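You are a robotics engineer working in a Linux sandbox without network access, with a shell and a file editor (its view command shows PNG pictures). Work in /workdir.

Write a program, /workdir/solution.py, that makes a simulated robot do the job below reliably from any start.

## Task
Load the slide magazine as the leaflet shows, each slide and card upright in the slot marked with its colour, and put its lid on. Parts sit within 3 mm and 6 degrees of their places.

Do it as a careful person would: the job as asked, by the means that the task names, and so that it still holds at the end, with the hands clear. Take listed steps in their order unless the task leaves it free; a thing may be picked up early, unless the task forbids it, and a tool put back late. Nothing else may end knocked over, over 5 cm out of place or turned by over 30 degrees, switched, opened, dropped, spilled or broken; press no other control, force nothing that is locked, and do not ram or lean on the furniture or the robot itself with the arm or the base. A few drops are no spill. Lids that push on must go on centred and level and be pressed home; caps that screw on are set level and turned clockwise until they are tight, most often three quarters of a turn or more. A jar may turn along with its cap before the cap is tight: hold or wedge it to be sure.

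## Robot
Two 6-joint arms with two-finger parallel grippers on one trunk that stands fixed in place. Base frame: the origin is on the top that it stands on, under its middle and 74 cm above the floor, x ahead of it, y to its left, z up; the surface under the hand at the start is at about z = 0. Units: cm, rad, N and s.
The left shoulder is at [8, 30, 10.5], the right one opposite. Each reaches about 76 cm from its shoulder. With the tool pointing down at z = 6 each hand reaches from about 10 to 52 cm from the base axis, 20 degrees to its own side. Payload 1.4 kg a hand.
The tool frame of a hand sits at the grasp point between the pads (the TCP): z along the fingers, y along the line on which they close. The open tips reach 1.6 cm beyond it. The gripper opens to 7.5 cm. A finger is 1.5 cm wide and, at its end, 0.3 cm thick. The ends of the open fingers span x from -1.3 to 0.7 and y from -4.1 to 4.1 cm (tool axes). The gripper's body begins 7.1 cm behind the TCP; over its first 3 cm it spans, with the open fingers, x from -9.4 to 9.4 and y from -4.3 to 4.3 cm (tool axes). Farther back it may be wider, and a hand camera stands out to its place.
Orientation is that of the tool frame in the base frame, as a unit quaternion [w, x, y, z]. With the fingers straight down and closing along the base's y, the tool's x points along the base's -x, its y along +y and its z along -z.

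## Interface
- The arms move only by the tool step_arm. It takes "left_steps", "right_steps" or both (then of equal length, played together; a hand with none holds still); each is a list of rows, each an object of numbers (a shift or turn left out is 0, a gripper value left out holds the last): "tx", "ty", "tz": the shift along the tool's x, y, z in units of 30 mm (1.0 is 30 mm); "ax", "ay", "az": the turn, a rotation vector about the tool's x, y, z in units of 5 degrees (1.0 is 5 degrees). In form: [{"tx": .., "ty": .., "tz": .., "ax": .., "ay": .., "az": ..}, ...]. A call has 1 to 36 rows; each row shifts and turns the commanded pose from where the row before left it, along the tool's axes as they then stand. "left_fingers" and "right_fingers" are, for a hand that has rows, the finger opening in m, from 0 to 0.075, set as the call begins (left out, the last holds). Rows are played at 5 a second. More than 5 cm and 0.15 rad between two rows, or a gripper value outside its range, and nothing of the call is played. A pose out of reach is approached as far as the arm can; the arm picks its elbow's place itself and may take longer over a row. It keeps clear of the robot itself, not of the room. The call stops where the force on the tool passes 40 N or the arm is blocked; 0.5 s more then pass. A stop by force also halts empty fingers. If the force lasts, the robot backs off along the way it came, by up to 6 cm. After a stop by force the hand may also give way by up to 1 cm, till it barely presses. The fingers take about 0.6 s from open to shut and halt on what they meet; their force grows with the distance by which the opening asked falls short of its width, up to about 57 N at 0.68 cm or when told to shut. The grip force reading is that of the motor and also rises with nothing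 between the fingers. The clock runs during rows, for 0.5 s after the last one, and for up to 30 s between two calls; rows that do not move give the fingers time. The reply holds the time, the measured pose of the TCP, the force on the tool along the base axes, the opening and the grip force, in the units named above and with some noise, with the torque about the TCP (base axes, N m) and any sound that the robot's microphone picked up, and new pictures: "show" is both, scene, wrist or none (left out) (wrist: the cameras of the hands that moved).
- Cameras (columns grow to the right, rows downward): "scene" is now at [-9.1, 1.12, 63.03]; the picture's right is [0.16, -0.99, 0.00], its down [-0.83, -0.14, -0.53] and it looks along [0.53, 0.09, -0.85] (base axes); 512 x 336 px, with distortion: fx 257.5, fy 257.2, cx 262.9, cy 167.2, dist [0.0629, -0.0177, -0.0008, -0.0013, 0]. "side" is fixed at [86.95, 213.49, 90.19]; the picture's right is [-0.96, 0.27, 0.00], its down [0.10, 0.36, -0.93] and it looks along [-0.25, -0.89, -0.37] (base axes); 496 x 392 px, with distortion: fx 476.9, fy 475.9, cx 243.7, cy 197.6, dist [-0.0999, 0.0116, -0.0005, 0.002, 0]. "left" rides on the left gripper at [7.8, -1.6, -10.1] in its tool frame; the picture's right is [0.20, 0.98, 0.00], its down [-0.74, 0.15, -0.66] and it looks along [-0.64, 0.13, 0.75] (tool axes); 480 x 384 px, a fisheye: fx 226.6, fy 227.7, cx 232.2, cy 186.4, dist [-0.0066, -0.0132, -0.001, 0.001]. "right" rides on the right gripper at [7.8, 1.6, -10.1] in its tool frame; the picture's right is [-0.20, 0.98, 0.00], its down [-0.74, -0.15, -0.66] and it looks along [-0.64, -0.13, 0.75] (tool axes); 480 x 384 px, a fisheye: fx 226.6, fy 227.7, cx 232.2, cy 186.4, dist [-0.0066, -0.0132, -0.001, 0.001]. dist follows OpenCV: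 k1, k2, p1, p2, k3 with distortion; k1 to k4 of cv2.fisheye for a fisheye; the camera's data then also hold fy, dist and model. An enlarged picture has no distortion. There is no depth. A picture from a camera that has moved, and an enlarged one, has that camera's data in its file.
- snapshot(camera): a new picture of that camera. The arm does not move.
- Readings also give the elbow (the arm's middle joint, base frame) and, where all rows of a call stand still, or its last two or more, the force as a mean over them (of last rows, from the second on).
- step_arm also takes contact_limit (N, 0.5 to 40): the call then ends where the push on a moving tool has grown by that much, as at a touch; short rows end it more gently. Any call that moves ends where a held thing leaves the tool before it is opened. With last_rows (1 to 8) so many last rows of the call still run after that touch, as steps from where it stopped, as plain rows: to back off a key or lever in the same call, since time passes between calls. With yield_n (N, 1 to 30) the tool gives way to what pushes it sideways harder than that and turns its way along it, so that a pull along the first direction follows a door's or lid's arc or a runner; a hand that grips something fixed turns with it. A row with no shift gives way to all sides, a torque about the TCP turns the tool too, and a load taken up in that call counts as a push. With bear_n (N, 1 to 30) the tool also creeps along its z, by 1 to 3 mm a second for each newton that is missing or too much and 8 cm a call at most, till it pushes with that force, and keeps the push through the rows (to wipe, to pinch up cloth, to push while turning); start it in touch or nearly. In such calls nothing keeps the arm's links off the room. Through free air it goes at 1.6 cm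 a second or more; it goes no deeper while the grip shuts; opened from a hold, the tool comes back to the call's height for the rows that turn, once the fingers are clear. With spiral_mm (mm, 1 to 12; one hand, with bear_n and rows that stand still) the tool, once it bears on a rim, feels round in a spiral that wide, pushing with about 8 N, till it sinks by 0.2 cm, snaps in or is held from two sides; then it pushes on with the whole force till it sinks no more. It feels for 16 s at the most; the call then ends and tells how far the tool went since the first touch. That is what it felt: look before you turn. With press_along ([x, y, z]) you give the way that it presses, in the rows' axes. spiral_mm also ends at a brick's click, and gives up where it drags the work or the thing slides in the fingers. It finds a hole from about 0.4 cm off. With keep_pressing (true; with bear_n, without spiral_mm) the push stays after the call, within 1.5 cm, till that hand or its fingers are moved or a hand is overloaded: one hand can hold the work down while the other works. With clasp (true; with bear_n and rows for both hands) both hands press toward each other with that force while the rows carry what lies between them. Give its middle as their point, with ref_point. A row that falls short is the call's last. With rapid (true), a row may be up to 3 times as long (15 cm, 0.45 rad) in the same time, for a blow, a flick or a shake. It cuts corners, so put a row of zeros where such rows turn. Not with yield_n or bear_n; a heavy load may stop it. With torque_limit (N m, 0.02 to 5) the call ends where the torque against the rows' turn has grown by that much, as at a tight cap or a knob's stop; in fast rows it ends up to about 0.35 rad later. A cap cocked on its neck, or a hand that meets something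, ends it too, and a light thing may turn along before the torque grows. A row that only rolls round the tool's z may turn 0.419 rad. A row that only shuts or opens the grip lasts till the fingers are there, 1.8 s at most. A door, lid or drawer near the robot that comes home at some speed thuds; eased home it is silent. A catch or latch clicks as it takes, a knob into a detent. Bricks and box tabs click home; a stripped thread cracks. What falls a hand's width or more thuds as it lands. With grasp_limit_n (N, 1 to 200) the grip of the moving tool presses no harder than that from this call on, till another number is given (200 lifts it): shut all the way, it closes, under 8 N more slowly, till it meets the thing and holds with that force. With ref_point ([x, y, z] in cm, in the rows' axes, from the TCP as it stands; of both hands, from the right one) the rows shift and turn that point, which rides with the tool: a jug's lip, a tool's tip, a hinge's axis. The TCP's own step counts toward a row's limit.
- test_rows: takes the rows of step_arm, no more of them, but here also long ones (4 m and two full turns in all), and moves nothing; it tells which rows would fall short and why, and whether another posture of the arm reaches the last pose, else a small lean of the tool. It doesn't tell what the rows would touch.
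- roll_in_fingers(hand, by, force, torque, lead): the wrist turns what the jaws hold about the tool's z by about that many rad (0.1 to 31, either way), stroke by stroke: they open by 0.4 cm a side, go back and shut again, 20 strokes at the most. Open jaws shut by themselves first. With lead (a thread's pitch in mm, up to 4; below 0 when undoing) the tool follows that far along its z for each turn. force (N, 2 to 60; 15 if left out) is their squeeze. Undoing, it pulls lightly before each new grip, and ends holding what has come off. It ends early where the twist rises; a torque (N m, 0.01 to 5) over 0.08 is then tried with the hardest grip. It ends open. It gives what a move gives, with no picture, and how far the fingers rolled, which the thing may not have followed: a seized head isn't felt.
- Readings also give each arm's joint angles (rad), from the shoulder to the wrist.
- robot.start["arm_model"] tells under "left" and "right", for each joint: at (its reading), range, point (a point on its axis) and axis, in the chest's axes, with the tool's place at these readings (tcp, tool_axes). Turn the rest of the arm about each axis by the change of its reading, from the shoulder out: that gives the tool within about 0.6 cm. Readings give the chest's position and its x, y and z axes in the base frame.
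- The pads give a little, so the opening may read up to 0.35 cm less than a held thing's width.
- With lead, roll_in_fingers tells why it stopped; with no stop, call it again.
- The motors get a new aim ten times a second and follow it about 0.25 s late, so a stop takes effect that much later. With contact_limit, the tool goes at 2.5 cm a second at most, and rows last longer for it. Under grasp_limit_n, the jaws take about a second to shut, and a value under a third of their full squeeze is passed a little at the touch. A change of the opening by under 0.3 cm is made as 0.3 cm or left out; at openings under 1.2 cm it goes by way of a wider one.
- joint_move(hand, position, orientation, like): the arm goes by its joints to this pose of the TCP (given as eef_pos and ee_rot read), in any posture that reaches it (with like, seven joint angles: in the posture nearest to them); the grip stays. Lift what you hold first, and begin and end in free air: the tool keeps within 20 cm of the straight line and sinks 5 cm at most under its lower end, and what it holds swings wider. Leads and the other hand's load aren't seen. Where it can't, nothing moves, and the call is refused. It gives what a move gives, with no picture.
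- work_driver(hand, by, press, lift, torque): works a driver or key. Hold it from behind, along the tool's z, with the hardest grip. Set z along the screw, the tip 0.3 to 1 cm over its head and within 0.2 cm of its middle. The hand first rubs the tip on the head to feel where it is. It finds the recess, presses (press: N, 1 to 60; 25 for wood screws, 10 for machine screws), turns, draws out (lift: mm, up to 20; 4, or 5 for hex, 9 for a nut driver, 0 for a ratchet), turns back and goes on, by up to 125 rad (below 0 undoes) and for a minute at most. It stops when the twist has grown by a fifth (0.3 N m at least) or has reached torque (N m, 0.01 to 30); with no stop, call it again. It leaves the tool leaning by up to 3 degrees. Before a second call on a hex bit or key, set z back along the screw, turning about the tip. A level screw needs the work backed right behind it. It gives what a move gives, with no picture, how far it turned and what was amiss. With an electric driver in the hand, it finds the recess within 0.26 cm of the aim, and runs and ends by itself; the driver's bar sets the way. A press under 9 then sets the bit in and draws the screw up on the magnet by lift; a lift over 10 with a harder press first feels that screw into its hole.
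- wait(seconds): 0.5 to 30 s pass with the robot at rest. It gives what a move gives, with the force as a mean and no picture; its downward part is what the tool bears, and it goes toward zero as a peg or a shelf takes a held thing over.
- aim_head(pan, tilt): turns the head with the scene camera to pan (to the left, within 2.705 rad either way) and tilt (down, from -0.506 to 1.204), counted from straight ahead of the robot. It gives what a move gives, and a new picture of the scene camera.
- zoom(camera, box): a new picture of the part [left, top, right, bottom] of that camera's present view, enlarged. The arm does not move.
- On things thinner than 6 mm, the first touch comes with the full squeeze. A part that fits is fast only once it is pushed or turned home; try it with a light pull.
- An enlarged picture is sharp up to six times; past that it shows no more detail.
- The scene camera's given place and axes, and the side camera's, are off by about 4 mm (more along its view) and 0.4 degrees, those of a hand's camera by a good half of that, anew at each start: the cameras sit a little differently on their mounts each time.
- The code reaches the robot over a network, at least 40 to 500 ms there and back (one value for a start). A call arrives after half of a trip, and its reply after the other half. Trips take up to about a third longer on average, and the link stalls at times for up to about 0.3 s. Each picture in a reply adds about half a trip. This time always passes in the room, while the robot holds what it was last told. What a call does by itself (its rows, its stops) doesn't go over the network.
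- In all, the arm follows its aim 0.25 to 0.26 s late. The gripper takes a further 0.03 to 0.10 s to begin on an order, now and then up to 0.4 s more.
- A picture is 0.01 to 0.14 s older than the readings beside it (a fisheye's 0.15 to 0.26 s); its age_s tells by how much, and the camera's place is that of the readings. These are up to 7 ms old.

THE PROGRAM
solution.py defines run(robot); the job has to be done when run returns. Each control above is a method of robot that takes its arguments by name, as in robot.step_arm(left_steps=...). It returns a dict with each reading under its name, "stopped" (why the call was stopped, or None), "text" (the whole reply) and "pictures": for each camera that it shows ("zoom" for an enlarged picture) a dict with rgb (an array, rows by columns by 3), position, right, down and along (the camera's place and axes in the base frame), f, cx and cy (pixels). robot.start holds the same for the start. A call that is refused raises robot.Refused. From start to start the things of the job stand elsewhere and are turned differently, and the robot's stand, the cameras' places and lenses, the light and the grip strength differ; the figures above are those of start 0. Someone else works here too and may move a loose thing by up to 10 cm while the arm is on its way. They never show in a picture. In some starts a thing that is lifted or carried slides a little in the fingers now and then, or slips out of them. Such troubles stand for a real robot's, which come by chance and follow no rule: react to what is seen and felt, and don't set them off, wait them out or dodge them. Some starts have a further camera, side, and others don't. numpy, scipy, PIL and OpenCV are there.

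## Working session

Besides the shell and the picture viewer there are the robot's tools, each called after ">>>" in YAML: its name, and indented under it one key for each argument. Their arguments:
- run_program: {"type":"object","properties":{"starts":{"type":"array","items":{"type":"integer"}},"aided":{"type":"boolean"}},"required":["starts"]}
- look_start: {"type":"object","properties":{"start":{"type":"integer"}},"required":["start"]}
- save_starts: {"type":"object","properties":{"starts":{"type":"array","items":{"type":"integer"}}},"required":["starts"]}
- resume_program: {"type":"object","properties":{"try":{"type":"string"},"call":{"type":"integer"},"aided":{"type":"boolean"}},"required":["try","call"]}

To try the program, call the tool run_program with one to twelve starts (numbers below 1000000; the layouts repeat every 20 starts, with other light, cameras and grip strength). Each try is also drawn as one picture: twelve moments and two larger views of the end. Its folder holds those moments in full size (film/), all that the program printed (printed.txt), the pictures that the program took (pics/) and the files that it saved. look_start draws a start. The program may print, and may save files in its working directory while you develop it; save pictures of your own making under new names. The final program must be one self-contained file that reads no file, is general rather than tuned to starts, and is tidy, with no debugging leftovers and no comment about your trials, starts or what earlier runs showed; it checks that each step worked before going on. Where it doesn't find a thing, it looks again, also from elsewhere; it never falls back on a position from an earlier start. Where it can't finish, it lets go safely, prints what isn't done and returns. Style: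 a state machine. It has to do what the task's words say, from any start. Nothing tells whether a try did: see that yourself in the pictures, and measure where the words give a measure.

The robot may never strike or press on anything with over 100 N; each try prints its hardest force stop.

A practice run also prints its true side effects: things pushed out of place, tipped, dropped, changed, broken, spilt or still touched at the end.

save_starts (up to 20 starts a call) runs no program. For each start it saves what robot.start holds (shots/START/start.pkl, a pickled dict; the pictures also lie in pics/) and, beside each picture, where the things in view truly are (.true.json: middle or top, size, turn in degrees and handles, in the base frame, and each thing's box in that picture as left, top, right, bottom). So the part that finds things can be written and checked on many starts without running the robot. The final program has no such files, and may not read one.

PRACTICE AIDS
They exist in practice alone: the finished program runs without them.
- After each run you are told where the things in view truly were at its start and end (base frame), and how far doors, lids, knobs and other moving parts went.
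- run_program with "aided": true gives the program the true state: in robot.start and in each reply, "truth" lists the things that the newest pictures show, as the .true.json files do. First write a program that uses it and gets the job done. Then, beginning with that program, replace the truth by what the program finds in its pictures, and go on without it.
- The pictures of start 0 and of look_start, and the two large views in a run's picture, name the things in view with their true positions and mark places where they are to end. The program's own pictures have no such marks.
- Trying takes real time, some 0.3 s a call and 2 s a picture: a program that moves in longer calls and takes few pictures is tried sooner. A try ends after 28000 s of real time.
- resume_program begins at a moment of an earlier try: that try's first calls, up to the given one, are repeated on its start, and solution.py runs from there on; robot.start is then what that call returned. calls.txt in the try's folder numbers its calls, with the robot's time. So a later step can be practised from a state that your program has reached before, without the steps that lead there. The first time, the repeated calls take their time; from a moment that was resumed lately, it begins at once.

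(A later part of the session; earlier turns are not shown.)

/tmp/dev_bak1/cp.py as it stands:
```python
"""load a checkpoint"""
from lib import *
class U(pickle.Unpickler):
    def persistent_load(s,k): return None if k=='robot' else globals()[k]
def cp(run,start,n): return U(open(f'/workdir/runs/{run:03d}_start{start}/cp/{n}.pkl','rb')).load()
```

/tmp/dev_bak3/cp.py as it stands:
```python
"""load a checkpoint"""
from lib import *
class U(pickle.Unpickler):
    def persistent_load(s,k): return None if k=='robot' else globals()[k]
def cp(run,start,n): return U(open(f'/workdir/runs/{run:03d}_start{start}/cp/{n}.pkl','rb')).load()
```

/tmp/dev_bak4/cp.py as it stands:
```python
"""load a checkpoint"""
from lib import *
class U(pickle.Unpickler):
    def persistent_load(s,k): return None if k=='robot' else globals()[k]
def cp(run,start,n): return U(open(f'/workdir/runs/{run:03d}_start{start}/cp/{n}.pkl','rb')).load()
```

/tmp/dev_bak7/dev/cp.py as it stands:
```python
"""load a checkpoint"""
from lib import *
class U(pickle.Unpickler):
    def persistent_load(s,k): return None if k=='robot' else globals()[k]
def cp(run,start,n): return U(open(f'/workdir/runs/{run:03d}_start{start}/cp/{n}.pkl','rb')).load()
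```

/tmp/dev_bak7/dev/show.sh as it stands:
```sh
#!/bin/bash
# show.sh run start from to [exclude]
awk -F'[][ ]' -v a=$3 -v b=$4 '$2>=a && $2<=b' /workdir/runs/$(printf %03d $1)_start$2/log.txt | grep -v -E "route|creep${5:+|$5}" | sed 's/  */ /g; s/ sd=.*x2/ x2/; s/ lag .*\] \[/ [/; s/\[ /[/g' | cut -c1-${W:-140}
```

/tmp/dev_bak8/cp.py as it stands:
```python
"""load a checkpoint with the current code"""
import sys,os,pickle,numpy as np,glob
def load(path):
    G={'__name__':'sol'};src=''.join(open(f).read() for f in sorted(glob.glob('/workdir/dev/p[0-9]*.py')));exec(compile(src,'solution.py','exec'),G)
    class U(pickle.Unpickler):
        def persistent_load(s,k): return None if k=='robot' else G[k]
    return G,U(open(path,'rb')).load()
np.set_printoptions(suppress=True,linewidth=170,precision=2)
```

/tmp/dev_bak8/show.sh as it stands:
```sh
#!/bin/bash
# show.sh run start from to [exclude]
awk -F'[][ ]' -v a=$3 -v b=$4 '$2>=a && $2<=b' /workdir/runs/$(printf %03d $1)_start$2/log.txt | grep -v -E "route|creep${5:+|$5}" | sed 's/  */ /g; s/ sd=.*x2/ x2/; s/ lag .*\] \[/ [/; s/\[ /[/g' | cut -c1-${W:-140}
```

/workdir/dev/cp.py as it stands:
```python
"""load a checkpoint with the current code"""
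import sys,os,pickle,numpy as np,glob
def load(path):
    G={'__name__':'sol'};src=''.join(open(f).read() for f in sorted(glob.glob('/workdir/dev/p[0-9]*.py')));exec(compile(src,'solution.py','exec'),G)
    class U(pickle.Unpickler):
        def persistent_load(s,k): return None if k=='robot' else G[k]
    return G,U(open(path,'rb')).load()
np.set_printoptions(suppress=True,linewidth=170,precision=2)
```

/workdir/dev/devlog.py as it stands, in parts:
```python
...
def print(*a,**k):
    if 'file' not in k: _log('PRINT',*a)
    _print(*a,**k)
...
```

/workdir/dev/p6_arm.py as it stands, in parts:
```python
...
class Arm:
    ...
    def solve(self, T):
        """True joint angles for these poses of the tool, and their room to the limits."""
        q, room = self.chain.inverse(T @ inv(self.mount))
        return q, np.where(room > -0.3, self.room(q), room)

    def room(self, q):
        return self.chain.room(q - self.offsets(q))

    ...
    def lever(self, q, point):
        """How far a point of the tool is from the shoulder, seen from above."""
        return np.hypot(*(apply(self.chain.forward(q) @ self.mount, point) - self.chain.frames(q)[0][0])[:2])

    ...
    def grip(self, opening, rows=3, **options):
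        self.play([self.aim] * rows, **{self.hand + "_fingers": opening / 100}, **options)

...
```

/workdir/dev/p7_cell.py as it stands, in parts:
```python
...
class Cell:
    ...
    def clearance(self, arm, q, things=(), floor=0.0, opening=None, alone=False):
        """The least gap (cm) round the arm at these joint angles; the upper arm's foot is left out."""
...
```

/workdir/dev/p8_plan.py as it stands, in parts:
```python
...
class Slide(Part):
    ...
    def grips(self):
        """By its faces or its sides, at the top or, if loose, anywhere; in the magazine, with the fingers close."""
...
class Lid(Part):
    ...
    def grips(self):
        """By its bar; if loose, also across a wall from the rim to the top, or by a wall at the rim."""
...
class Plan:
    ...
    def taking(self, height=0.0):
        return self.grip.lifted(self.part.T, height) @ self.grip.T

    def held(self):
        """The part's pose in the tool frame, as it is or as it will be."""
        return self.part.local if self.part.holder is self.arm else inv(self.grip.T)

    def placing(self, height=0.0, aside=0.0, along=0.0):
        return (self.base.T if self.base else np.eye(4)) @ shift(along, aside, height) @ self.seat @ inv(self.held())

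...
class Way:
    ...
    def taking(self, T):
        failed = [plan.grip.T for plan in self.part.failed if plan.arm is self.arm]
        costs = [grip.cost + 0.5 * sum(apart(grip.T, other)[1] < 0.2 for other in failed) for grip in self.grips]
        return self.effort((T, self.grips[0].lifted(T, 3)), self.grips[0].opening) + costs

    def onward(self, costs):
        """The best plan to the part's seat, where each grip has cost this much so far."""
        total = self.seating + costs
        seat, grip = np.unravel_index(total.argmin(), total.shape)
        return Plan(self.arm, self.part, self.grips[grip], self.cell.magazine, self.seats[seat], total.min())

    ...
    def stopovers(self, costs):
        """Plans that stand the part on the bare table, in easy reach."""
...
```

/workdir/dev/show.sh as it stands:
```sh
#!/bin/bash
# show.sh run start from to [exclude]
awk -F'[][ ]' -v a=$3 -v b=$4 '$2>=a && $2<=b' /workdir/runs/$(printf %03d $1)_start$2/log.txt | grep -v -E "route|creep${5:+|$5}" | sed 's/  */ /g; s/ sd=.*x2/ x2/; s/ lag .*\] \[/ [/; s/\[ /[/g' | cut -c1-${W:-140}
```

```bash
cd /workdir/dev; a=$(grep -m1 "APPROACH right white" ../runs/043_start6017/log.txt | sed 's/\[\([0-9]*\).*/\1/'); awk -F'[][ ]' -v a=$a '$2>=a && $2<=a+75' ../runs/043_start6017/log.txt | grep -v -E "route|creep" | sed 's/  */ /g; s/\[ /[/g; s/ sd=.*x2/ x2/' | grep -v -E " W |magazine s" | cut -c1-190 | head -70
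```

```text
[290 578s] #252 red s=0.82 c=0.84 n=19 d=[0.02 -0.02 -0. 0.53 0.11 -0. ] x2=0
[290 578s] CHOOSE right red op=0.83 off=[0.01 -0.02 -0. 0.51 0.1 0. ] DONE
[290 578s] APPROACH right white op=0.83 grip=[-0. -0.36 2.97 -122.05 -122.05 -10.68] cost=5.88 q=[-0.34 0.73 1.07 1.35 1.4 1.52]
[292 587s] #254 rack s=0.65 c=0.57 n=163 d=[0.24 -0.07 0.02 -0.16 -0.27 -0.32] x2=4
[292 587s] #256 white s=0.83 c=0.78 n=20 d=[0.01 0.03 0. -0.28 -0.02 -0. ] x2=0
[294 592s] #257 rack s=0.58 c=0.51 n=95 d=[-0. 0.07 -0.04 -0.12 -0.05 0.15] x2=1
[294 592s] #259 white s=0.79 c=0.80 n=21 d=[-0.02 0.05 -0.01 -0.31 0.05 -0.02] x2=2
[294 592s] GRASP right white op=7.02
[295 596s] nudge [-0.08 0. -0.47 0.64 0.53 -0.17] -> [-0.19 0.11 -0.23 0.51 0.16 -0.15] [1 -16 17 -8 0 1] lag [7 -20 8 -9 13 11] [3 -15 -12 4 7 5] [5.3, -2.2, 1.5]
[296 598s] nudge [-0.19 0.11 -0.23 0.51 0.16 -0.15] -> [0.26 -0.07 -0.1 0.2 -1.08 -0.1 ] [-1 -3 0 -19 -2 -2] lag [3 -15 -12 4 7 5] [5 -18 -12 3 9 7] [4.8, -2.9, 0.8]
[297 599s] nudge [0.26 -0.07 -0.1 0.2 -1.08 -0.1 ] -> [0.01 -0.05 -0.16 0.27 -0.53 -0.14] [-1 -1 3 7 2 0] lag [5 -18 -12 3 9 7] [5 -4 -15 18 5 6] [0.0, 0.3, -0.6]
[300 604s] #260 white s=0.77 c=0.78 n=21 d=[0. 0. 0.03 0.15 0.02 0.14] x2=0
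[300 604s] CARRY right white op=4.93 off=[-12.95 35.21 4.32 0.41 -0.74 121.99]
[303 615s] #262 white s=0.85 c=0.83 n=21 d=[-0. 0.02 0. -0.13 0.04 0.08] x2=0
[304 615s] ALIGN right white op=4.93 off=[0.26 -1.39 6.51 -0.09 -0.17 -0.36]
[306 620s] #266 white s=0.80 c=0.57 n=16 d=[0. 0.01 0. 0.01 0.03 0.04] x2=0
[308 629s] nudge [-1.5 1.79 0.25 18.35 15.74 1.27] -> [-0.77 0.9 -0.68 1.92 1.99 -0.86] [259 313 -37 62 235 354] lag [-14 -12 8 -3 13 -21] [-3 8 -15 44 57 9] [-1.3, -1.8, -2.1]
[309 631s] nudge [-0.77 0.9 -0.68 1.92 1.99 -0.86] -> [-0.75 0.83 -0.63 1.56 2.2 -0.4 ] [-7 -1 0 3 0 -10] lag [-3 8 -15 44 57 9] [-11 8 -11 49 53 -10] [-1.8, -0.3, -1.8]
[310 633s] nudge [-0.75 0.83 -0.63 1.56 2.2 -0.4 ] -> [-0.59 0.69 -0.58 1.5 2.09 -1.1 ] [-12 1 -1 2 2 1] lag [-11 8 -11 49 53 -10] [-11 8 -10 47 51 16] [-2.3, -0.5, -1.3]
[311 635s] nudge [-0.59 0.69 -0.58 1.5 2.09 -1.1 ] -> [-0.59 0.7 -0.58 1.57 1.96 -1.32] [0 1 -1 0 0 5] lag [-11 8 -10 47 51 16] [-4 6 -9 48 50 15] [-0.8, -1.4, -0.3]
[312 637s] nudge [-0.59 0.7 -0.58 1.57 1.96 -1.32] -> [-0.58 0.71 -0.55 1.52 1.88 -1.2 ] [2 0 0 1 2 0] lag [-4 6 -9 48 50 15] [-6 6 -9 48 49 6] [-0.2, 0.3, -1.5]
[312 637s] INSERT right white op=4.93 off=[-0.17 -0.92 1.79 -3.76 1.16 -1.23]
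[313 637s] #270 white s=0.86 c=0.85 n=16 d=[-0. 0.03 0.04 0.07 0. 0.08] x2=1
[316 642s] ALIGN right white op=4.93 off=[-0.3 -0.96 3.7 -3.76 1.18 -1.25]
[318 645s] #274 white s=0.88 c=0.85 n=17 d=[0. 0.04 0.08 0.05 0. 0.01] x2=1
[320 649s] nudge [-0.27 0.5 -0.02 0.96 0.68 -0.13] -> [-0.21 0.42 -0.19 0.06 0.76 -0.25] [-4 18 -1 -1 1 -2] lag [-11 -14 21 3 30 -16] [-16 13 7 30 38 -6] [-1.3, 1.7, 1.4]
[321 650s] nudge [-0.21 0.42 -0.19 0.06 0.76 -0.25] -> [-0.08 0.29 -0.16 0.06 0.57 -0.83] [-9 0 1 1 2 3] lag [-16 13 7 30 38 -6] [-15 8 5 31 45 14] [-3.1, 0.6, -0.1]
[322 651s] nudge [-0.08 0.29 -0.16 0.06 0.57 -0.83] -> [-0.07 0.31 -0.14 0.09 0.54 -0.77] [1 0 -1 0 1 0] lag [-15 8 5 31 45 14] [-5 9 6 30 50 6] [-1.5, 0.2, -0.3]
[323 652s] nudge [-0.07 0.31 -0.14 0.09 0.54 -0.77] -> [-0.07 0.31 -0.14 0.09 0.54 -0.77] [0 0 0 0 0 0] lag [-5 9 6 30 50 6] [-4 8 6 31 56 6] [-1.8, 1.9, 0.5]
[324 654s] nudge [-0.07 0.31 -0.14 0.09 0.54 -0.77] -> [-0.02 0.29 -0.15 -0.21 0.42 -0.69] [0 4 0 1 3 0] lag [-4 8 6 31 56 6] [-4 4 6 30 58 6] [-1.6, -0.5, 0.1]
[324 654s] INSERT right white op=4.93 off=[-0.31 -0.33 2.19 -1.51 1.11 -0.7 ]
[325 656s] dip 0.33 [-0.36 -0.39 2.19 -1.51 1.11 -0.7 ] -> [-0.26 -0.34 1.8 -0.65 0.04 -0.76] [0 29 1 -6 -2 0] lag [-4 4 6 30 58 6] [-4 11 4 15 10 6] [-13 15] [-1.3, -0.6, 1.7]
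[326 658s] nudge [-0.03 0.43 0.5 0.51 0.4 -0.76] -> [0.11 0.08 0.4 -0.09 -0.23 -0.53] [9 0 14 -4 12 4] lag [-4 11 4 15 10 6] [6 7 28 -21 14 2] [-0.8, 3.3, 3.5]
[327 660s] nudge [0.11 0.08 0.5 -0.09 -0.23 -0.53] -> [0.28 -0.06 0.44 -1.21 -0.57 -0.18] [-7 16 1 1 7 -2] lag [6 7 28 -21 14 2] [-7 23 4 -30 -27 4] [-2.2, -0.3, 5.8]
[328 663s] nudge [0.28 -0.06 0.5 -1.21 -0.57 -0.18] -> [0.36 -0.2 0.49 -1.9 -0.73 -0.3 ] [-2 10 -1 4 4 2] lag [-7 23 4 -30 -27 4] [-13 21 5 -44 -36 2] [-2.7, 0.3, 6.7]
[329 665s] nudge [0.36 -0.2 0.5 -1.9 -0.73 -0.3 ] -> [0.39 -0.28 0.5 -1.95 -0.72 -0.62] [-5 1 0 1 0 1] lag [-13 21 5 -44 -36 2] [-14 7 5 -20 -35 1] [-2.1, 0.9, 3.4]
[330 665s] #278 white s=0.54 c=0.90 n=13 d=[0. 0.04 -0.02 -0.08 0. -0. ] x2=2
[332 669s] ALIGN right white op=4.93 off=[-0.13 0.58 3.75 2.69 -0.86 -0.71]
[334 672s] #282 white s=0.94 c=0.89 n=19 d=[-0.01 0.01 0.01 0.06 -0.03 -0.03] x2=0
[336 675s] nudge [-0.12 -0.21 0.1 -0.6 0.28 -0.11] -> [0. 0.08 -0.05 -0.16 0.38 -0.02] [-6 4 -2 -13 0 -9] lag [-8 -14 13 -16 18 -17] [-10 -11 8 -14 8 -14] [-2.2, 1.5, 0.5]
[336 675s] INSERT right white op=4.93 off=[-0.09 -0.06 2.29 -1.53 1.17 -0.02]
[337 677s] dip 0.43 [-0.14 -0.12 2.29 -1.53 1.17 -0.02] -> [0.03 -0.03 1.97 -0.57 -0.18 0.06] [0 28 1 -1 -2 -3] lag [-10 -11 8 -14 8 -14] [-4 18 5 -2 10 -5] [-15 16] [-0.4, -0.4, 0.5]
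[338 679s] nudge [-0.04 -0. 0.5 0.3 0.52 0.06] -> [0.1 -0.2 0.16 -1.25 0.13 -0.47] [-4 35 1 -5 7 10] lag [-4 18 5 -2 10 -5] [-8 13 4 -12 1 13] [0.1, 0.2, 1.4]
[339 682s] nudge [0.1 -0.2 0.5 -1.25 0.13 -0.47] -> [0.13 -0.2 0.46 -1.25 -0.33 -0.89] [2 6 0 -1 0 13] lag [-8 13 4 -12 1 13] [-6 25 4 -20 -18 9] [-1.7, -0.3, 4.4]
[340 684s] nudge [0.13 -0.2 0.5 -1.25 -0.33 -0.89] -> [0.18 -0.29 0.47 -2.07 -0.52 -0.97] [0 15 -3 4 3 4] lag [-6 25 4 -20 -18 9] [-4 14 6 -24 -29 2] [0.3, -0.1, 3.1]
[341 687s] nudge [0.18 -0.29 0.5 -2.07 -0.52 -0.97] -> [0.24 -0.26 0.34 -1.11 -0.93 0.4 ] [19 -24 23 -20 10 -10] lag [-4 14 6 -24 -29 2] [6 -21 20 -24 -16 -13] [2.0, 1.5, 1.0]
[342 687s] #286 white s=0.76 c=0.91 n=15 d=[-0.01 0.02 -0.02 -0.03 -0.02 -0.05] x2=0
[344 691s] ALIGN right white op=4.93 off=[0.05 0.39 3.81 1.31 0.12 0.44]
[346 694s] #290 white s=0.84 c=0.88 n=19 d=[-0.01 0.02 -0.01 -0. -0.02 -0.09] x2=1
[348 698s] nudge [-0.25 -0.15 0.06 -0.42 0.39 0.71] -> [0.03 0. 0.04 -0.02 -0.12 0.36] [-9 3 -2 -8 9 1] lag [-13 -8 9 -15 19 -14] [-15 -10 8 -17 16 -9] [-1.1, 1.2, 0.6]
[348 698s] INSERT right white op=4.93 off=[-0.24 -0.19 2.39 -1.29 1.62 0.36]
[349 700s] dip 0.53 [-0.31 -0.25 2.39 -1.29 1.62 0.36] -> [-0.08 -0.13 1.92 0.15 -0.36 0.54] [1 43 1 -2 -3 -4] lag [-15 -10 8 -17 16 -9] [-5 10 6 -2 11 -4] [-15 14] [0.3, -0.5, -0.5]
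[350 702s] nudge [-0.03 0.15 0.5 -0.35 0.17 0.54] -> [0.06 -0.14 0.26 -1.1 0.08 -0.59] [-12 17 3 -4 -4 9] lag [-5 10 6 -2 11 -4] [-13 20 3 -13 -15 11] [-1.5, -0.1, 2.8]
[351 705s] nudge [0.06 -0.14 0.5 -1.1 0.08 -0.59] -> [0.15 -0.15 0.53 -0.54 -0.33 0.47] [15 -20 14 -8 10 -7] lag [-13 20 3 -13 -15 11] [-2 -7 22 -30 -15 -13] [-0.2, 3.8, 4.3]
[352 707s] nudge [0.15 -0.15 0.5 -0.54 -0.33 0.47] -> [0.26 -0.32 0.37 -1.5 -0.81 0.08] [-1 20 0 0 7 10] lag [-2 -7 22 -30 -15 -13] [0 14 6 -22 -30 14] [0.0, 0.2, 5.0]
[353 710s] nudge [0.26 -0.32 0.5 -1.5 -0.81 0.08] -> [0.29 -0.29 0.53 -1.57 -0.81 0.33] [-6 0 0 1 2 -3] lag [0 14 6 -22 -30 14] [-10 7 7 -28 -34 -19] [-1.3, -0.4, 2.2]
[354 710s] #294 white s=0.40 c=0.87 n=15 d=[-0. 0.01 -0. -0.02 -0.01 0.02] x2=0
[356 714s] ALIGN right white op=4.93 off=[-0.07 0.43 3.75 0.86 -0.32 0.2 ]
[358 717s] #298 white s=0.51 c=0.91 n=19 d=[-0. -0. -0.03 -0.1 -0. -0.02] x2=0
[360 721s] nudge [-0.1 -0.1 0.06 -0.45 0.34 0.41] -> [-0.02 0.01 -0. -0.22 0.33 0.23] [-5 3 -2 -5 0 -2] lag [-10 -15 14 -15 15 -11] [-13 -11 9 -17 8 -7] [-0.7, 0.6, 0.4]
[360 721s] INSERT right white op=4.93 off=[-0.22 -0.03 2.33 -1.44 1.14 0.22]
[361 723s] dip 0.48 [-0.27 -0.09 2.34 -1.44 1.14 0.22] -> [-0.03 0.08 1.93 -0.06 -0.62 0.2 ] [-1 38 1 -1 -2 -2] lag [-13 -11 9 -17 8 -7] [-3 10 6 -3 10 -5] [-16 13] [0.0, -1.0, 0.4]
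[362 726s] nudge [0.08 -0.04 0.5 -0.37 0.5 0.2 ] -> [0. -0.19 0.2 -1.43 0.02 -0.73] [8 30 0 -2 0 25] lag [-3 10 6 -3 10 -5] [3 13 6 -16 8 14] [1.4, -0.6, 1.4]
[363 728s] nudge [0. -0.19 0.5 -1.43 0.02 -0.73] -> [0.14 -0.14 0.42 -0.54 -0.15 0.3 ] [5 -23 16 -15 8 -14] lag [3 13 6 -16 8 14] [5 -11 21 -27 0 -12] [-1.0, 2.8, 1.5]
[364 730s] nudge [0.14 -0.14 0.5 -0.54 -0.15 0.3 ] -> [0.26 -0.22 0.45 -1.14 -0.8 0.26] [3 13 1 0 6 10] lag [5 -11 21 -27 0 -12] [0 21 6 -23 -24 15] [0.9, 0.5, 4.4]
[365 733s] nudge [0.26 -0.22 0.5 -1.14 -0.8 0.26] -> [0.23 -0.23 0.53 -1.26 -0.63 0.51] [-6 -1 0 2 -1 -4] lag [0 21 6 -23 -24 15] [-12 7 6 -28 -32 -20] [-0.7, -0.6, 3.0]
```

```bash
cd /workdir/dev; awk '$1>=301 && $1<=320' ../runs/043_start6017/wrench.txt | cut -d' ' -f1,3-15; cat p2_kin.py; grep -E "APPROACH|SET_DOWN|OFFER|TAKE_OVER|PRINT|RELEASE|RETRIEVE|TILT" ../runs/043_start6017/log.txt | sed 's/  */ /g' | cut -c1-170 | sed -n 22,60p
```

```text
302 1 1.2683 -0.3528 2.1093 1.4166 1.7052 -0.9447 1.2633 -0.3394 2.0984 1.4214 1.6896 -0.9272
305 1 1.1852 -0.4076 2.3025 1.2275 1.7151 -1.0202 1.1987 -0.3919 2.2925 1.2304 1.7031 -0.9983
308 1 1.4556 -0.075 2.2427 1.3363 1.9939 -0.6352 1.4584 -0.0826 2.2574 1.2926 1.9372 -0.6444
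309 0 1.4397 -0.075 2.2459 1.3452 1.9907 -0.6644 1.4512 -0.0833 2.2574 1.296 1.9376 -0.6543
310 0 1.4286 -0.0752 2.2459 1.3453 1.9904 -0.6373 1.4392 -0.0828 2.256 1.2984 1.9392 -0.6533
311 0 1.4354 -0.0752 2.2459 1.3466 1.9898 -0.6333 1.4393 -0.0813 2.255 1.2986 1.9396 -0.6483
312 0 1.4355 -0.0752 2.2459 1.3475 1.9898 -0.6424 1.4411 -0.0812 2.2545 1.2998 1.9412 -0.6481
315 0 1.438 -0.1226 2.1776 1.3984 1.9478 -0.6424 1.4399 -0.1071 2.1969 1.381 1.9425 -0.649
317 1 1.4428 -0.1078 2.2804 1.3163 1.9938 -0.6633 1.4551 -0.0906 2.2569 1.3152 1.964 -0.6483
320 1 1.4336 -0.0633 2.2655 1.3427 2.0033 -0.6554 1.4495 -0.0759 2.2585 1.3123 1.965 -0.6492

# ---------------------------------------------------------------- the arms' geometry

JOINTS = [0, 1, 3, 4, 5, 6]
TIP = 1.6


def about(axis, angle):
    """A stack of rotations about one coordinate axis."""
    R = np.zeros(np.shape(angle) + (3, 3))
    i, j = (axis + 1) % 3, (axis + 2) % 3
    R[..., axis, axis] = 1
    R[..., i, i] = R[..., j, j] = np.cos(angle)
    R[..., j, i] = np.sin(angle)
    R[..., i, j] = -R[..., j, i]
    return R


class Chain:
    """Closed-form kinematics of one arm, and the balls that stand for its bulk."""

    def __init__(self, start, hand):
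        model = start["arm_model"][hand]
        chest = np.array(start["chest position"], float)
        q, points = np.array(model["at"])[JOINTS], np.array(model["point"])[JOINTS] + chest
        self.limits = np.array(model["range"])[JOINTS]
        self.side = float(np.sign(model["axis"][0][2]))
        self.foot = np.array([points[0, 0], points[0, 1], 0.0])
        shoulder, elbow, wrist, bend = (points[1:5] - self.foot) @ about(2, self.side * q[0])
        self.shoulder = shoulder * [1, 0, 1]
        self.upper, self.fore = np.linalg.norm(elbow - shoulder), np.linalg.norm(wrist - elbow)
        self.kink = np.arctan2(*(wrist - elbow)[::2]) - q[1] - q[2]
        self.neck = (bend - wrist) @ about(1, q[1:4].sum())[:, 2]
        self.tool = np.zeros(3)
        T = self.forward(q)
        self.tool = (np.array(model["tcp"]) + chest - T[:3, 3]) @ T[:3, :3]
        camera = Picture(start["pictures"][hand]).T
        self.camera = inv(self.forward(q)) @ camera

    def frames(self, q):
        """Positions and axes of the upper arm, forearm, wrist and tool."""
        q = np.asarray(q, float)
        swing = about(2, self.side * q[..., 0])
        p1, R1 = self.foot + swing @ self.shoulder, swing @ about(1, q[..., 1])
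        p2, R2 = p1 + self.upper * R1[..., 2], R1 @ about(1, q[..., 2] + self.kink)
        p3, R3 = p2 + self.fore * R2[..., 2], R2 @ about(1, q[..., 3] - self.kink)
        R4 = R3 @ about(0, self.side * (q[..., 4] - np.pi / 2)) @ about(2, self.side * q[..., 5])
        return (p1, R1), (p2, R2), (p3, R3), (p3 + self.neck * R3[..., 2] + R4 @ self.tool, R4)

    def forward(self, q):
        p, R = self.frames(q)[3]
        return pose(R, p)

    def jacobian(self, q):
        """Shift and turn of the TCP along the base axes, for each joint."""
        (p1, R1), (p2, _), (p3, R3), (p, R) = self.frames(q)
        bend = p3 + self.neck * R3[:, 2]
        axes = np.array([self.side * UP, R1[:, 1], R1[:, 1], R1[:, 1], self.side * R3[:, 0], self.side * R[:, 2]])
        return np.vstack([np.cross(axes, p - np.array([self.foot, p1, p2, p3, bend, bend])).T, axes.T])

    def inverse(self, T):
        """Joint angles for these poses, and the room (rad) to the nearest limit; below 0 is out of reach."""
        R = T[..., :3, :3]
        bend = T[..., :3, 3] - R @ self.tool - self.foot
        yaw = np.arctan2(bend[..., 1], bend[..., 0])
        local = about(2, -yaw) @ R
        pitch = np.arctan2(local[..., 0, 2], local[..., 2, 2]) % (2 * np.pi)
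        lean = -np.arcsin(np.clip(local[..., 1, 2], -1, 1))
        rest = about(0, -lean) @ about(1, -pitch) @ local
        out = np.hypot(bend[..., 0], bend[..., 1]) - self.neck * np.sin(pitch) - self.shoulder[0]
        up = bend[..., 2] - self.neck * np.cos(pitch) - self.shoulder[2]
        cos = (out ** 2 + up ** 2 - self.upper ** 2 - self.fore ** 2) / (2 * self.upper * self.fore)
        fold = np.arccos(np.clip(cos, -1, 1))
        lift = np.arctan2(out, up) - np.arctan2(self.fore * np.sin(fold), self.upper + self.fore * np.cos(fold))
        q = np.stack([self.side * yaw, lift, fold - self.kink, pitch - lift - fold + self.kink,
                      np.pi / 2 + self.side * lean, self.side * np.arctan2(rest[..., 1, 0], rest[..., 0, 0])], -1)
        return q, np.where(cos > 1, -0.3 - (cos - 1), self.room(q))

    def room(self, q):
        room = np.minimum(q - self.limits[:, 0], self.limits[:, 1] - q).min(-1)
        out = (self.shoulder[0] + self.upper * np.sin(q[..., 1]) + self.fore * np.sin(q[..., 1] + q[..., 2] + self.kink)
               + self.neck * np.sin(q[..., 1:4].sum(-1)))
        return np.minimum(np.minimum(room, q[..., 2] + self.kink - 0.3), (out - 6) / 25)

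    def hand_balls(self, opening):
        """Balls (x, y, z, radius) that fill the hand, in the tool frame."""
        balls = [(-4.45, 0, z, 3.1) for z in (-16.5, -14, -11.5)]
        balls += [(x, y, -8.7, 1.8) for x in (-7.6, -4.3, -0.8) for y in (-2.8, 0, 2.8)]
        lens = self.camera[:3, 3]
        balls += [(*lens, 2.2), (*(lens + [-3.5, 0, -0.8]), 1.0), (*(lens + [-6, 0, -1.3]), 1.0)]
        for z, back, radius in ((1.2, -0.3, 0.4), (0.3, -0.9, 0.45), (-0.8, -1.6, 0.55), (-2.2, -2.6, 0.75),
                                (-4.0, -4.2, 1.0), (-6.2, -8.2, 1.15)):
            for x in np.linspace(back, 0.1, 2 + int(-back / 2)):
                balls += [(x, s * (opening / 2 + radius - 0.2), z, radius) for s in (-1, 1)]
        return np.array(balls)

    def balls(self, q, hand):
        """Centres and radii of the whole arm's balls; those of the links come first."""
        links = ([(0, 0, z, 4.2) for z in (4, 9, 14, 19)] + [(0, 0, self.upper, 5.0)],
                 [(-4.5, 0, 4, 4.8), (-3.5, 0, 9, 4.0), (-2.3, 0, 14.5, 3.8), (-1, 0, 20, 3.8)],
                 [(0, 0, 0, 4.6), (-3.5, 0, 4, 3.4), (-3.5, 0, self.neck, 3.6), (0, 0, self.neck, 3.6)], hand)
        centres = [p[..., None, :] + np.asarray(b)[:, :3] @ np.swapaxes(R, -1, -2)
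                   for (p, R), b in zip(self.frames(q), links)]
        return np.concatenate(centres, -2), np.concatenate([np.asarray(b)[:, 3] for b in links])
[285 571s] RELEASE right red op=0.22 off=[ 0.03 -0.03 1.21 0.21 1.81 0.02]
[290 578s] APPROACH right white op=0.83 grip=[ -0. -0.36 2.97 -122.05 -122.05 -10.68] cost=5.88 q=[-0.34 0.73 1.07 1.35 1.4 1.52]
[377 751s] PRINT Trouble: the white slide doesn't go in
[477 924s] PRINT Trouble: the white slide doesn't go in
[484 936s] OFFER right white op=4.93 taker=[-3.15 0. -0.73 0. 60. 0. ] w=0.3 up=False at=[ 36.16 -4.91 12.79 50.77 56.6 -80.35] cost=3.87 q=[ 0.64 -0.35 2.75 -0.48 1.29 -
[492 975s] TAKE_OVER right white op=4.93 off=[ 0.48 -0.24 -0.05 -0.33 -1.04 -0.43]
[494 978s] PRINT Trouble: the left hand doesn't see the white slide
[595 1142s] PRINT Trouble: the white slide doesn't go in
[618 1191s] RELEASE right white op=4.93 off=[-0.09 0.06 1.3 0.79 -0.95 -0.29]
[623 1200s] PRINT Trouble: the white slide stands beside its seat
[629 1208s] PRINT Trouble: the white slide can't be brought to its place
[634 1218s] RETRIEVE right white op=5.63 off=[ 0.06 -0.52 0.41 0.57 -0.27 0.01]
[654 1332s] APPROACH right white op=5.63 grip=[ -0.36 0. 3.07 179.32 0. 15.69] cost=3.13 q=[ 0.76 -0.09 2.17 1.24 1.57 0.05] off=[ 0. -0.8 0. 0. 0. -0. ]
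[674 1364s] RELEASE right white op=0.22 off=[-0.08 -0. 0.88 0.01 0.22 0.22]
[679 1371s] APPROACH right blue op=0.83 grip=[ -0.47 0. 3.15 0. 160. -0. ] cost=2.15 q=[-0.32 0.7 1.13 0.97 1.56 -0.02]
[691 1404s] SET_DOWN right blue op=0.22 off=[ 0.04 0.14 8.07 0.68 -0.1 0.13]
[698 1415s] TILT right blue op=0.83
[718 1448s] RELEASE right blue op=0.22 off=[ 0.1 -0.01 1.03 -0.07 -0.19 0. ]
[723 1454s] APPROACH right yellow op=0.86 grip=[ 0. 0.08 2.9 127.28 -127.28 -0. ] cost=4.19 q=[-0.22 0.55 1.38 1.21 1.57 -1.49]
[747 1500s] RELEASE right yellow op=4.93 off=[ 0.08 -0. 1.38 -0.06 0.6 -0.1 ]
[752 1506s] APPROACH right card op=5.63 grip=[ -0.85 0. 3.13 0. 145. -0. ] cost=2.02 q=[-0.32 0.77 1.07 0.69 1.56 -0.01]
[764 1536s] SET_DOWN right card op=0.26 off=[-0.23 0.19 8.15 0.08 0.45 0.69]
[772 1553s] TILT right card op=0.9
[789 1584s] RELEASE right card op=0.26 off=[ 0.14 0.01 1.21 -0.46 0.83 0.35]
[794 1590s] APPROACH right lid op=0.91 grip=[ -0. -1.35 7.28 -90.73 90.73 52.38] cost=3.25 q=[0. 0.87 1.13 0.1 1.65 0.06] off=[-36.93 19.66 0. 0.02 -0.01 29.76]
[806 1616s] SET_DOWN right lid op=1.14 off=[-0.12 -0.42 7.78 -0.55 0.29 0.04]
[815 1632s] APPROACH right lid op=1.82 grip=[ -0. -0.06 7.51 -124.72 124.72 5.45] cost=1.48 q=[-0.61 0.47 1.44 1.15 1.57 0.01]
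[841 1674s] RELEASE right lid op=1.12 off=[ 0.16 -0.06 -0.13 0.45 -0.47 0.3 ]
[847 1685s] PRINT The magazine is loaded and its lid is on.
```

```bash
cd /workdir/dev; export OMP_NUM_THREADS=1; ls ../runs/043_start6017/cp | sort -n | tr '\n' ' '; cat > t4.py <<'E'
from cp import *
G,j=load('/workdir/runs/043_start6017/cp/290.pkl')
p=G['best_plan'](j,j.parts[10]);a=p.arm;print(p.cost,p.then,p.base is j.magazine, a.chain.limits.T, a.chain.foot,a.chain.shoulder)
others=[t for t in j.things if t is not p.part]
for h,s in ((6.5,-1.4),(4.3,-1.4),(3.7,-.6),(2,0),(1.5,0),(1.0,0)):
    T=p.placing(h,s);q,room=a.solve(T);print(h,q,'room',room.round(3),'gap',j.clearance(a,q,others,opening=5).round(2),'lever',a.lever(q,G['apply'](p.held(),p.part.foot)).round(1))
for k in range(10,11):
  ways=[G['Way'](j,j.parts[k],arm,g,None) for arm in j.arms for g in j.parts[k].grips()]
  for w in ways:
    o=w.onward(w.taking(j.parts[k].T))
    if o.cost<99: print(w.arm.hand,o.grip.width,o.cost)
E
python3 t4.py; W=190 ./show.sh 43 6017 300 308
```

```text
25.pkl 29.pkl 52.pkl 76.pkl 101.pkl 125.pkl 172.pkl 197.pkl 219.pkl 245.pkl 267.pkl 290.pkl 386.pkl 484.pkl 504.pkl 602.pkl 629.pkl 653.pkl 679.pkl 723.pkl 752.pkl 794.pkl 815.pkl 846.pkl 5.883278490183045 None True [[-2.58 -1.54  0.03 -1.54  0.03 -2.06]
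 [ 3.02  2.06  3.05  1.54  3.11  2.06]] [  5.99 -29.99   0.  ] [ 2.   -0.   10.52]
6.5 [ 1.26 -0.35  2.11  1.47  1.72 -1.01] room 0.109 gap 4.51 lever 13.4
4.3 [ 1.26 -0.35  2.2   1.38  1.72 -1.01] room 0.196 gap 3.8 lever 13.4
3.7 [ 1.22 -0.37  2.24  1.36  1.73 -1.05] room 0.219 gap 2.9 lever 13.3
2 [ 1.19 -0.37  2.31  1.29  1.73 -1.09] room 0.289 gap 1.12 lever 13.3
1.5 [ 1.19 -0.37  2.33  1.26  1.73 -1.09] room 0.311 gap 0.71 lever 13.3
1.0 [ 1.19 -0.37  2.34  1.24  1.73 -1.09] room 0.332 gap 0.42 lever 13.3
right 5.0 5.883278490183045
right 5.0 5.895765463204874
[300 604s] #260 white s=0.77 c=0.78 n=21 d=[0. 0. 0.03 0.15 0.02 0.14] x2=0
[300 604s] #261 W white s=0.77 c=0.78 n=23 d=[0. 0.01 0.04 0.16 0.06 0.13] x2=0
[300 604s] CARRY right white op=4.93 off=[-12.95 35.21 4.32 0.41 -0.74 121.99]
[303 615s] #262 white s=0.85 c=0.83 n=21 d=[-0. 0.02 0. -0.13 0.04 0.08] x2=0
[303 615s] #263 W white s=0.87 c=0.83 n=23 d=[0. 0.02 0.01 -0.31 0.08 0.11] x2=0
[304 615s] #264 magazine s=0.84 c=0.92 n=187 d=[-0.25 -0.06 -0.01 -0.07 0.15 0.19] x2=3
[304 615s] #265 W magazine s=0.84 c=0.91 n=188 d=[-0.24 -0.06 -0.02 -0.03 0.06 0.19] x2=0
[304 615s] ALIGN right white op=4.93 off=[0.26 -1.39 6.51 -0.09 -0.17 -0.36]
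[306 620s] #266 white s=0.80 c=0.57 n=16 d=[0. 0.01 0. 0.01 0.03 0.04] x2=0
[306 620s] #267 W white s=0.94 c=0.83 n=17 d=[-0. -1.21 -0.12 -24.79 -0. 0.12] x2=26
[307 620s] #268 magazine s=0.82 c=0.90 n=162 d=[0. -0.01 -0.01 -0.04 0.09 0.06] x2=0
[307 620s] #269 W magazine s=0.82 c=0.90 n=162 d=[0. -0.01 -0.01 -0.04 0.1 0.06] x2=0
[308 629s] nudge [-1.5 1.79 0.25 18.35 15.74 1.27] -> [-0.77 0.9 -0.68 1.92 1.99 -0.86] [259 313 -37 62 235 354] [-1.3, -1.8, -2.1]
```

```bash
cd /workdir/dev; export OMP_NUM_THREADS=1; cat > t5.py <<'E'
from cp import *
import re
for f in sorted(glob.glob('/workdir/runs/0[34][238]_start*/log.txt')+glob.glob('/workdir/runs/043_start*/log.txt')):
    if '/032' in f or '/033' in f or '/042' in f: continue
    for l in open(f):
        m=re.match(r'\[(\d+) \d+s\] APPROACH (\w+) (\w+) .*grip=\[(.*?)\] cost=(\S+)',l)
        if not m or m[3]=='lid': continue
        g=[float(x) for x in m[4].split()]
        if not(abs(g[3])>60 and abs(g[4])>60): continue
        c=f[:-7]+f'cp/{m[1]}.pkl'
        if not os.path.exists(c): continue
        G,j=load(c);G['Part'].hitches=0
        part=next(p for p in j.parts if p.status!='done')
        if part.fallen: continue
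        ways=[G['Way'](j,part,arm,g,None) for arm in j.arms for g in part.grips()]
        out=[]
        for w in ways:
            st=w.taking(part.T)
            if st.min()<np.inf:
                o=w.onward(st);best=np.inf
                if w.grips[0].width<1 and w.seating.min()<np.inf:
                    for s in w.stopovers(st): best=min(best,s.cost+w.onward(w.taking(s.seat)).cost)
                out.append(f'{w.arm.hand[0]}{w.grips[0].width} take {st.min():.1f} direct {o.cost:.1f} stop {best:.1f}')
        print(f[14:27],m[3],m[5],out,flush=True)
E
python3 t5.py | sort -u
```

```text
038_start4210 grey 4.17 ['l5.0 take 3.8 direct 4.2 stop inf']
038_start4210 red 4.56 ['l5.0 take 4.2 direct 4.6 stop inf']
038_start4616 red 4.40 ['l5.0 take 4.0 direct 4.4 stop inf']
038_start4802 black 4.16 ['l0.3 take 0.6 direct inf stop inf', 'l0.3 take 0.4 direct inf stop inf', 'l0.3 take 1.0 direct inf stop inf', 'l0.3 take 0.9 direct inf stop inf', 'l5.0 take 3.4 direct 4.2 stop inf', 'r0.3 take 0.3 direct inf stop inf', 'r0.3 take 0.7 direct 5.0 stop 5.8']
038_start5009 purple 4.61 ['r5.0 take 4.2 direct 4.6 stop inf']
038_start5317 black 4.11 ['r0.3 take 0.2 direct inf stop inf', 'r0.3 take 0.6 direct inf stop inf', 'r5.0 take 3.4 direct 4.1 stop inf', 'r5.0 take 3.4 direct 4.1 stop inf']
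038_start5317 teal 4.15 ['r0.3 take 0.2 direct inf stop 3.2', 'r0.3 take 0.6 direct inf stop inf', 'r5.0 take 3.5 direct 4.2 stop inf', 'r5.0 take 3.4 direct 4.2 stop inf']
038_start5317 white 5.89 ['r0.3 take 0.2 direct inf stop 2.5', 'r0.3 take 0.6 direct inf stop inf', 'r5.0 take 5.2 direct 5.9 stop inf', 'r5.0 take 5.2 direct 5.9 stop inf']
038_start5317 yellow 4.19 ['r0.3 take 0.2 direct inf stop 1.7', 'r0.3 take 0.6 direct inf stop 4.7', 'r5.0 take 4.8 direct 5.4 stop inf', 'r5.0 take 3.5 direct 4.2 stop inf']
043_start5613 black 3.82 ['l0.3 take 0.3 direct inf stop inf', 'l0.3 take 0.7 direct inf stop inf', 'l5.0 take 4.5 direct inf stop inf', 'l5.0 take 4.0 direct 4.4 stop inf', 'r0.3 take 0.2 direct inf stop inf', 'r0.3 take 0.6 direct inf stop inf', 'r0.3 take 0.6 direct 4.1 stop 5.2', 'r0.3 take 1.1 direct inf stop 6.3', 'r5.0 take 4.4 direct inf stop inf', 'r5.0 take 3.3 direct 3.8 stop inf']
043_start5709 purple 4.60 ['r5.0 take 4.3 direct 4.6 stop inf']
043_start5810 grey 4.17 ['l5.0 take 3.8 direct 4.2 stop inf']
043_start5810 red 4.61 ['l5.0 take 4.2 direct 4.6 stop inf']
043_start5916 red 4.40 ['l5.0 take 4.0 direct 4.4 stop inf']
043_start6017 black 4.11 ['r0.3 take 0.2 direct inf stop inf', 'r0.3 take 0.6 direct inf stop inf', 'r5.0 take 3.4 direct 4.1 stop inf', 'r5.0 take 3.4 direct 4.1 stop inf']
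043_start6017 teal 4.17 ['r0.3 take 0.2 direct inf stop 3.3', 'r0.3 take 0.6 direct inf stop inf', 'r5.0 take 3.5 direct 4.2 stop inf', 'r5.0 take 3.4 direct 4.2 stop inf']
043_start6017 white 5.88 ['r0.3 take 0.2 direct inf stop 2.8', 'r0.3 take 0.6 direct inf stop inf', 'r5.0 take 5.2 direct 5.9 stop inf', 'r5.0 take 5.2 direct 5.9 stop inf']
043_start6017 yellow 4.19 ['r0.3 take 0.2 direct inf stop 1.8', 'r0.3 take 0.6 direct inf stop 4.7', 'r5.0 take 4.8 direct 5.4 stop inf', 'r5.0 take 3.5 direct 4.2 stop inf']
043_start6202 black 4.09 ['l0.3 take 0.6 direct inf stop inf', 'l0.3 take 0.4 direct inf stop inf', 'l0.3 take 1.0 direct inf stop 5.5', 'l0.3 take 0.9 direct 5.3 stop 5.2', 'l5.0 take 3.4 direct 4.1 stop inf', 'r0.3 take 0.3 direct inf stop 5.4', 'r0.3 take 0.7 direct 5.1 stop 5.8']
```

```bash
cd /workdir/dev; cat sc.py | head -50; cat p5_belief.py | sed -n 45,80p; grep -n "class Box" -A42 p1_geom.py; grep -n "class Shape" -A22 p3_fit.py p1_geom.py | head -40
```

```text
from fv import *
LY=pose(turn([np.pi/2,0,0]),(0,0,.15))
cases=[('32:3200',305,'yellow',(24,8)),('32:3017',306,'white',(19,-20)),('32:4117',386,'lid',(33,-30)),('32:4117',380,'lid',(33,-30)),('30:2117',141,'purple',None),('32:3200',305,'brown',(24,8)),('32:3200',305,'card',(24,8)),('32:3200',305,'grey',(28,10)),('32:3200',305,'lid',(26,-4)),('32:3017',306,'grey',(19,-20))]
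ims=[]
for r,k,name,at in cases:
    d=rdir(r);z=fit(d,k);eye=z['eye'];F=z['F'];t=time.time()
    if at is None: at=(eye@z['T'])[:2,3]
    hide=[b for b in F.hiding if not(name=='lid' and abs(b.half[1]-6.33)<.1 or name=='lid' and abs(b.half[1]-2.46)<.01)]+([b.at(z['fit']) for b in F.shape.boxes] if z['name']!='lid' else [])
    gb=[b.at(eye) for b in hide if np.ptp(b.half)>1e-6 and (eye@b.T)[2,3]<8]
    shape=shape_of(name);face=lid_face() if name=='lid' else slide_face(name)
    b=shape.boxes[0];pts=apply(b.T,grid(*[np.linspace(-h,h,7) if h>.5 else [-h] for h in b.half])) if name!='lid' else border(np.linspace(-3.3,3.3,7),np.linspace(-6.35,6.35,11),[0])
    G=Ground(np.r_[at,0],gb);S=Scanner(z['pic'],eye,face,hide);t1=time.time()
    res=S.lying(G,pts,np.eye(4) if name=='lid' else LY,10);t2=time.time()
    im=cv2.resize(z['pic'].rgb[...,::-1],None,fx=1,fy=1);out=[]
    for (v,T),col in zip(res,((0,255,0),(0,0,255),(255,0,0))):
        f=Fitter(z['pic'],shape,inv(eye)@T,hide);m=f.find(spread_of(.3,4),1,600);out.append(f'{v:.2f}/{m.score:.2f}/{S.likeness((eye@m.T)[None])[0]:.2f} {(eye@m.T)[:3,3].round(1)}')
        if len(out)==1 or np.linalg.norm(T[:3,3]-res[0][1][:3,3])>2: draw(f,m.T,1,im,col)
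    print(r,name,f'{t1-t:.1f}s {t2-t1:.1f}s',*out)
    ims.append(cv2.putText(im,name,(3,16),0,.5,(255,0,255),2))
mont(ims,4,'/workdir/v/a.png',.75)
            gain = self.cov @ H.T @ np.linalg.inv(np.eye(6) + information @ H @ self.cov @ H.T)
            self.mean = before + gain @ (pull - information @ away)
        self.cov -= gain @ information @ H @ self.cov
        self.cov = (self.cov + self.cov.T) / 2


class Thing:
    """A thing on the table or in a hand; its pose is kept in the frame of its holder."""

    def __init__(self, belief, name, shape, T, spread, holder=None):
        self.belief, self.name, self.shape = belief, name, shape
        self.put(T, spread, holder)

    def put(self, T, spread, holder=None):
        self.base, self.holder = T, holder
        self.belief.renew(self, spread)

    @property
    def local(self):
        return self.base @ twist(self.belief[self])

    @property
    def T(self):
        return self.holder.T @ self.local if self.holder else self.local

    @property
    def keys(self):
        return [self] + (self.holder.keys if self.holder else [])

    def own(self, spread):
        """A spread along the base's axes, as one along its own."""
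        return carried(spread, pose(self.T[:3, :3]))

    def boxes(self):
        T = self.T
        return [box.at(T) for box in self.shape.boxes]
159:class Box:
160-    """A box about the origin of T, with half sizes, and its colour where that is known."""
161-
162-    def __init__(self, T, half, colour=None):
163-        self.T, self.half, self.colour = T, np.asarray(half, float), colour
164-
165-    @classmethod
166-    def spanning(cls, low, high, colour=None):
167-        low, high = np.array(low, float), np.array(high, float)
168-        return cls(shift(*(low + high) / 2), np.abs(high - low) / 2, colour)
169-
170-    def at(self, T):
171-        return Box(T @ self.T, self.half, self.colour)
172-
173-    def grown(self, by):
174-        return Box(self.T, self.half + by, self.colour)
175-
176-    def corners(self):
177-        return apply(self.T, grid([-1, 1], [-1, 1], [-1, 1]) * self.half)
178-
179-    def distance(self, points):
180-        d = np.abs((points - self.T[:3, 3]) @ self.T[:3, :3]) - self.half
181-        return np.linalg.norm(np.maximum(d, 0), axis=-1) + np.minimum(d.max(-1), 0)
182-
183-    def depth(self, points):
184-        """Where the rays from the origin through these points enter the box, as shares of the way to them."""
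185-        eye, d = inv(self.T)[:3, 3], points @ self.T[:3, :3]
186-        d = np.where(np.abs(d) < 1e-9, 1e-9, d)
187-        t0, t1 = (-self.half - eye) / d, (self.half - eye) / d
188-        enter, leave = np.minimum(t0, t1).max(-1), np.maximum(t0, t1).min(-1)
189-        return np.where((leave > enter) & (enter > 0), enter, np.inf)
190-
191-
192-def seen(points, boxes):
193-    """Whether points can be seen from the origin, past these boxes."""
194-    return np.all([np.ones(len(points), bool)] + [box.depth(points) > 1 for box in boxes], axis=0)
p3_fit.py:4:class Shape:
p3_fit.py-5-    """What a thing looks like: short pieces of its edges, spots of known colour, and its solid boxes."""
p3_fit.py-6-
p3_fit.py-7-    def __init__(self, boxes=(), ground=None):
p3_fit.py-8-        self.edges, self.spots, self.boxes, self.ground = np.zeros((0, 13)), np.zeros((0, 9)), list(boxes), ground
p3_fit.py-9-
p3_fit.py-10-    def line(self, a, b, weight=1.0, piece=0.7, across=(0, 0, 0), step=(0, 0, 0)):
p3_fit.py-11-        """An edge; step is the change of colour when it is crossed along across, where that is known."""
p3_fit.py-12-        a, b = np.array(a, float), np.array(b, float)
p3_fit.py-13-        n = max(1, round(np.linalg.norm(b - a) / piece))
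p3_fit.py-14-        rows = [np.r_[a + (b - a) * (i + 0.5) / n, (b - a) * 0.4 / n, across, step, weight] for i in range(n)]
p3_fit.py-15-        self.edges = np.vstack([self.edges, rows])
p3_fit.py-16-
p3_fit.py-17-    def outline(self, box, weight=1.0, piece=0.7, axes=(0, 1, 2)):
p3_fit.py-18-        corners = box.corners()
p3_fit.py-19-        for axis in axes:
p3_fit.py-20-            bit = 4 >> axis
p3_fit.py-21-            for i in range(8):
p3_fit.py-22-                if not i & bit:
p3_fit.py-23-                    self.line(corners[i], corners[i | bit], weight, piece)
p3_fit.py-24-
p3_fit.py-25-    def sticker(self, x0, x1, y0, y1, z, step):
p3_fit.py-26-        """The rim of a flat coloured patch that faces up."""
```

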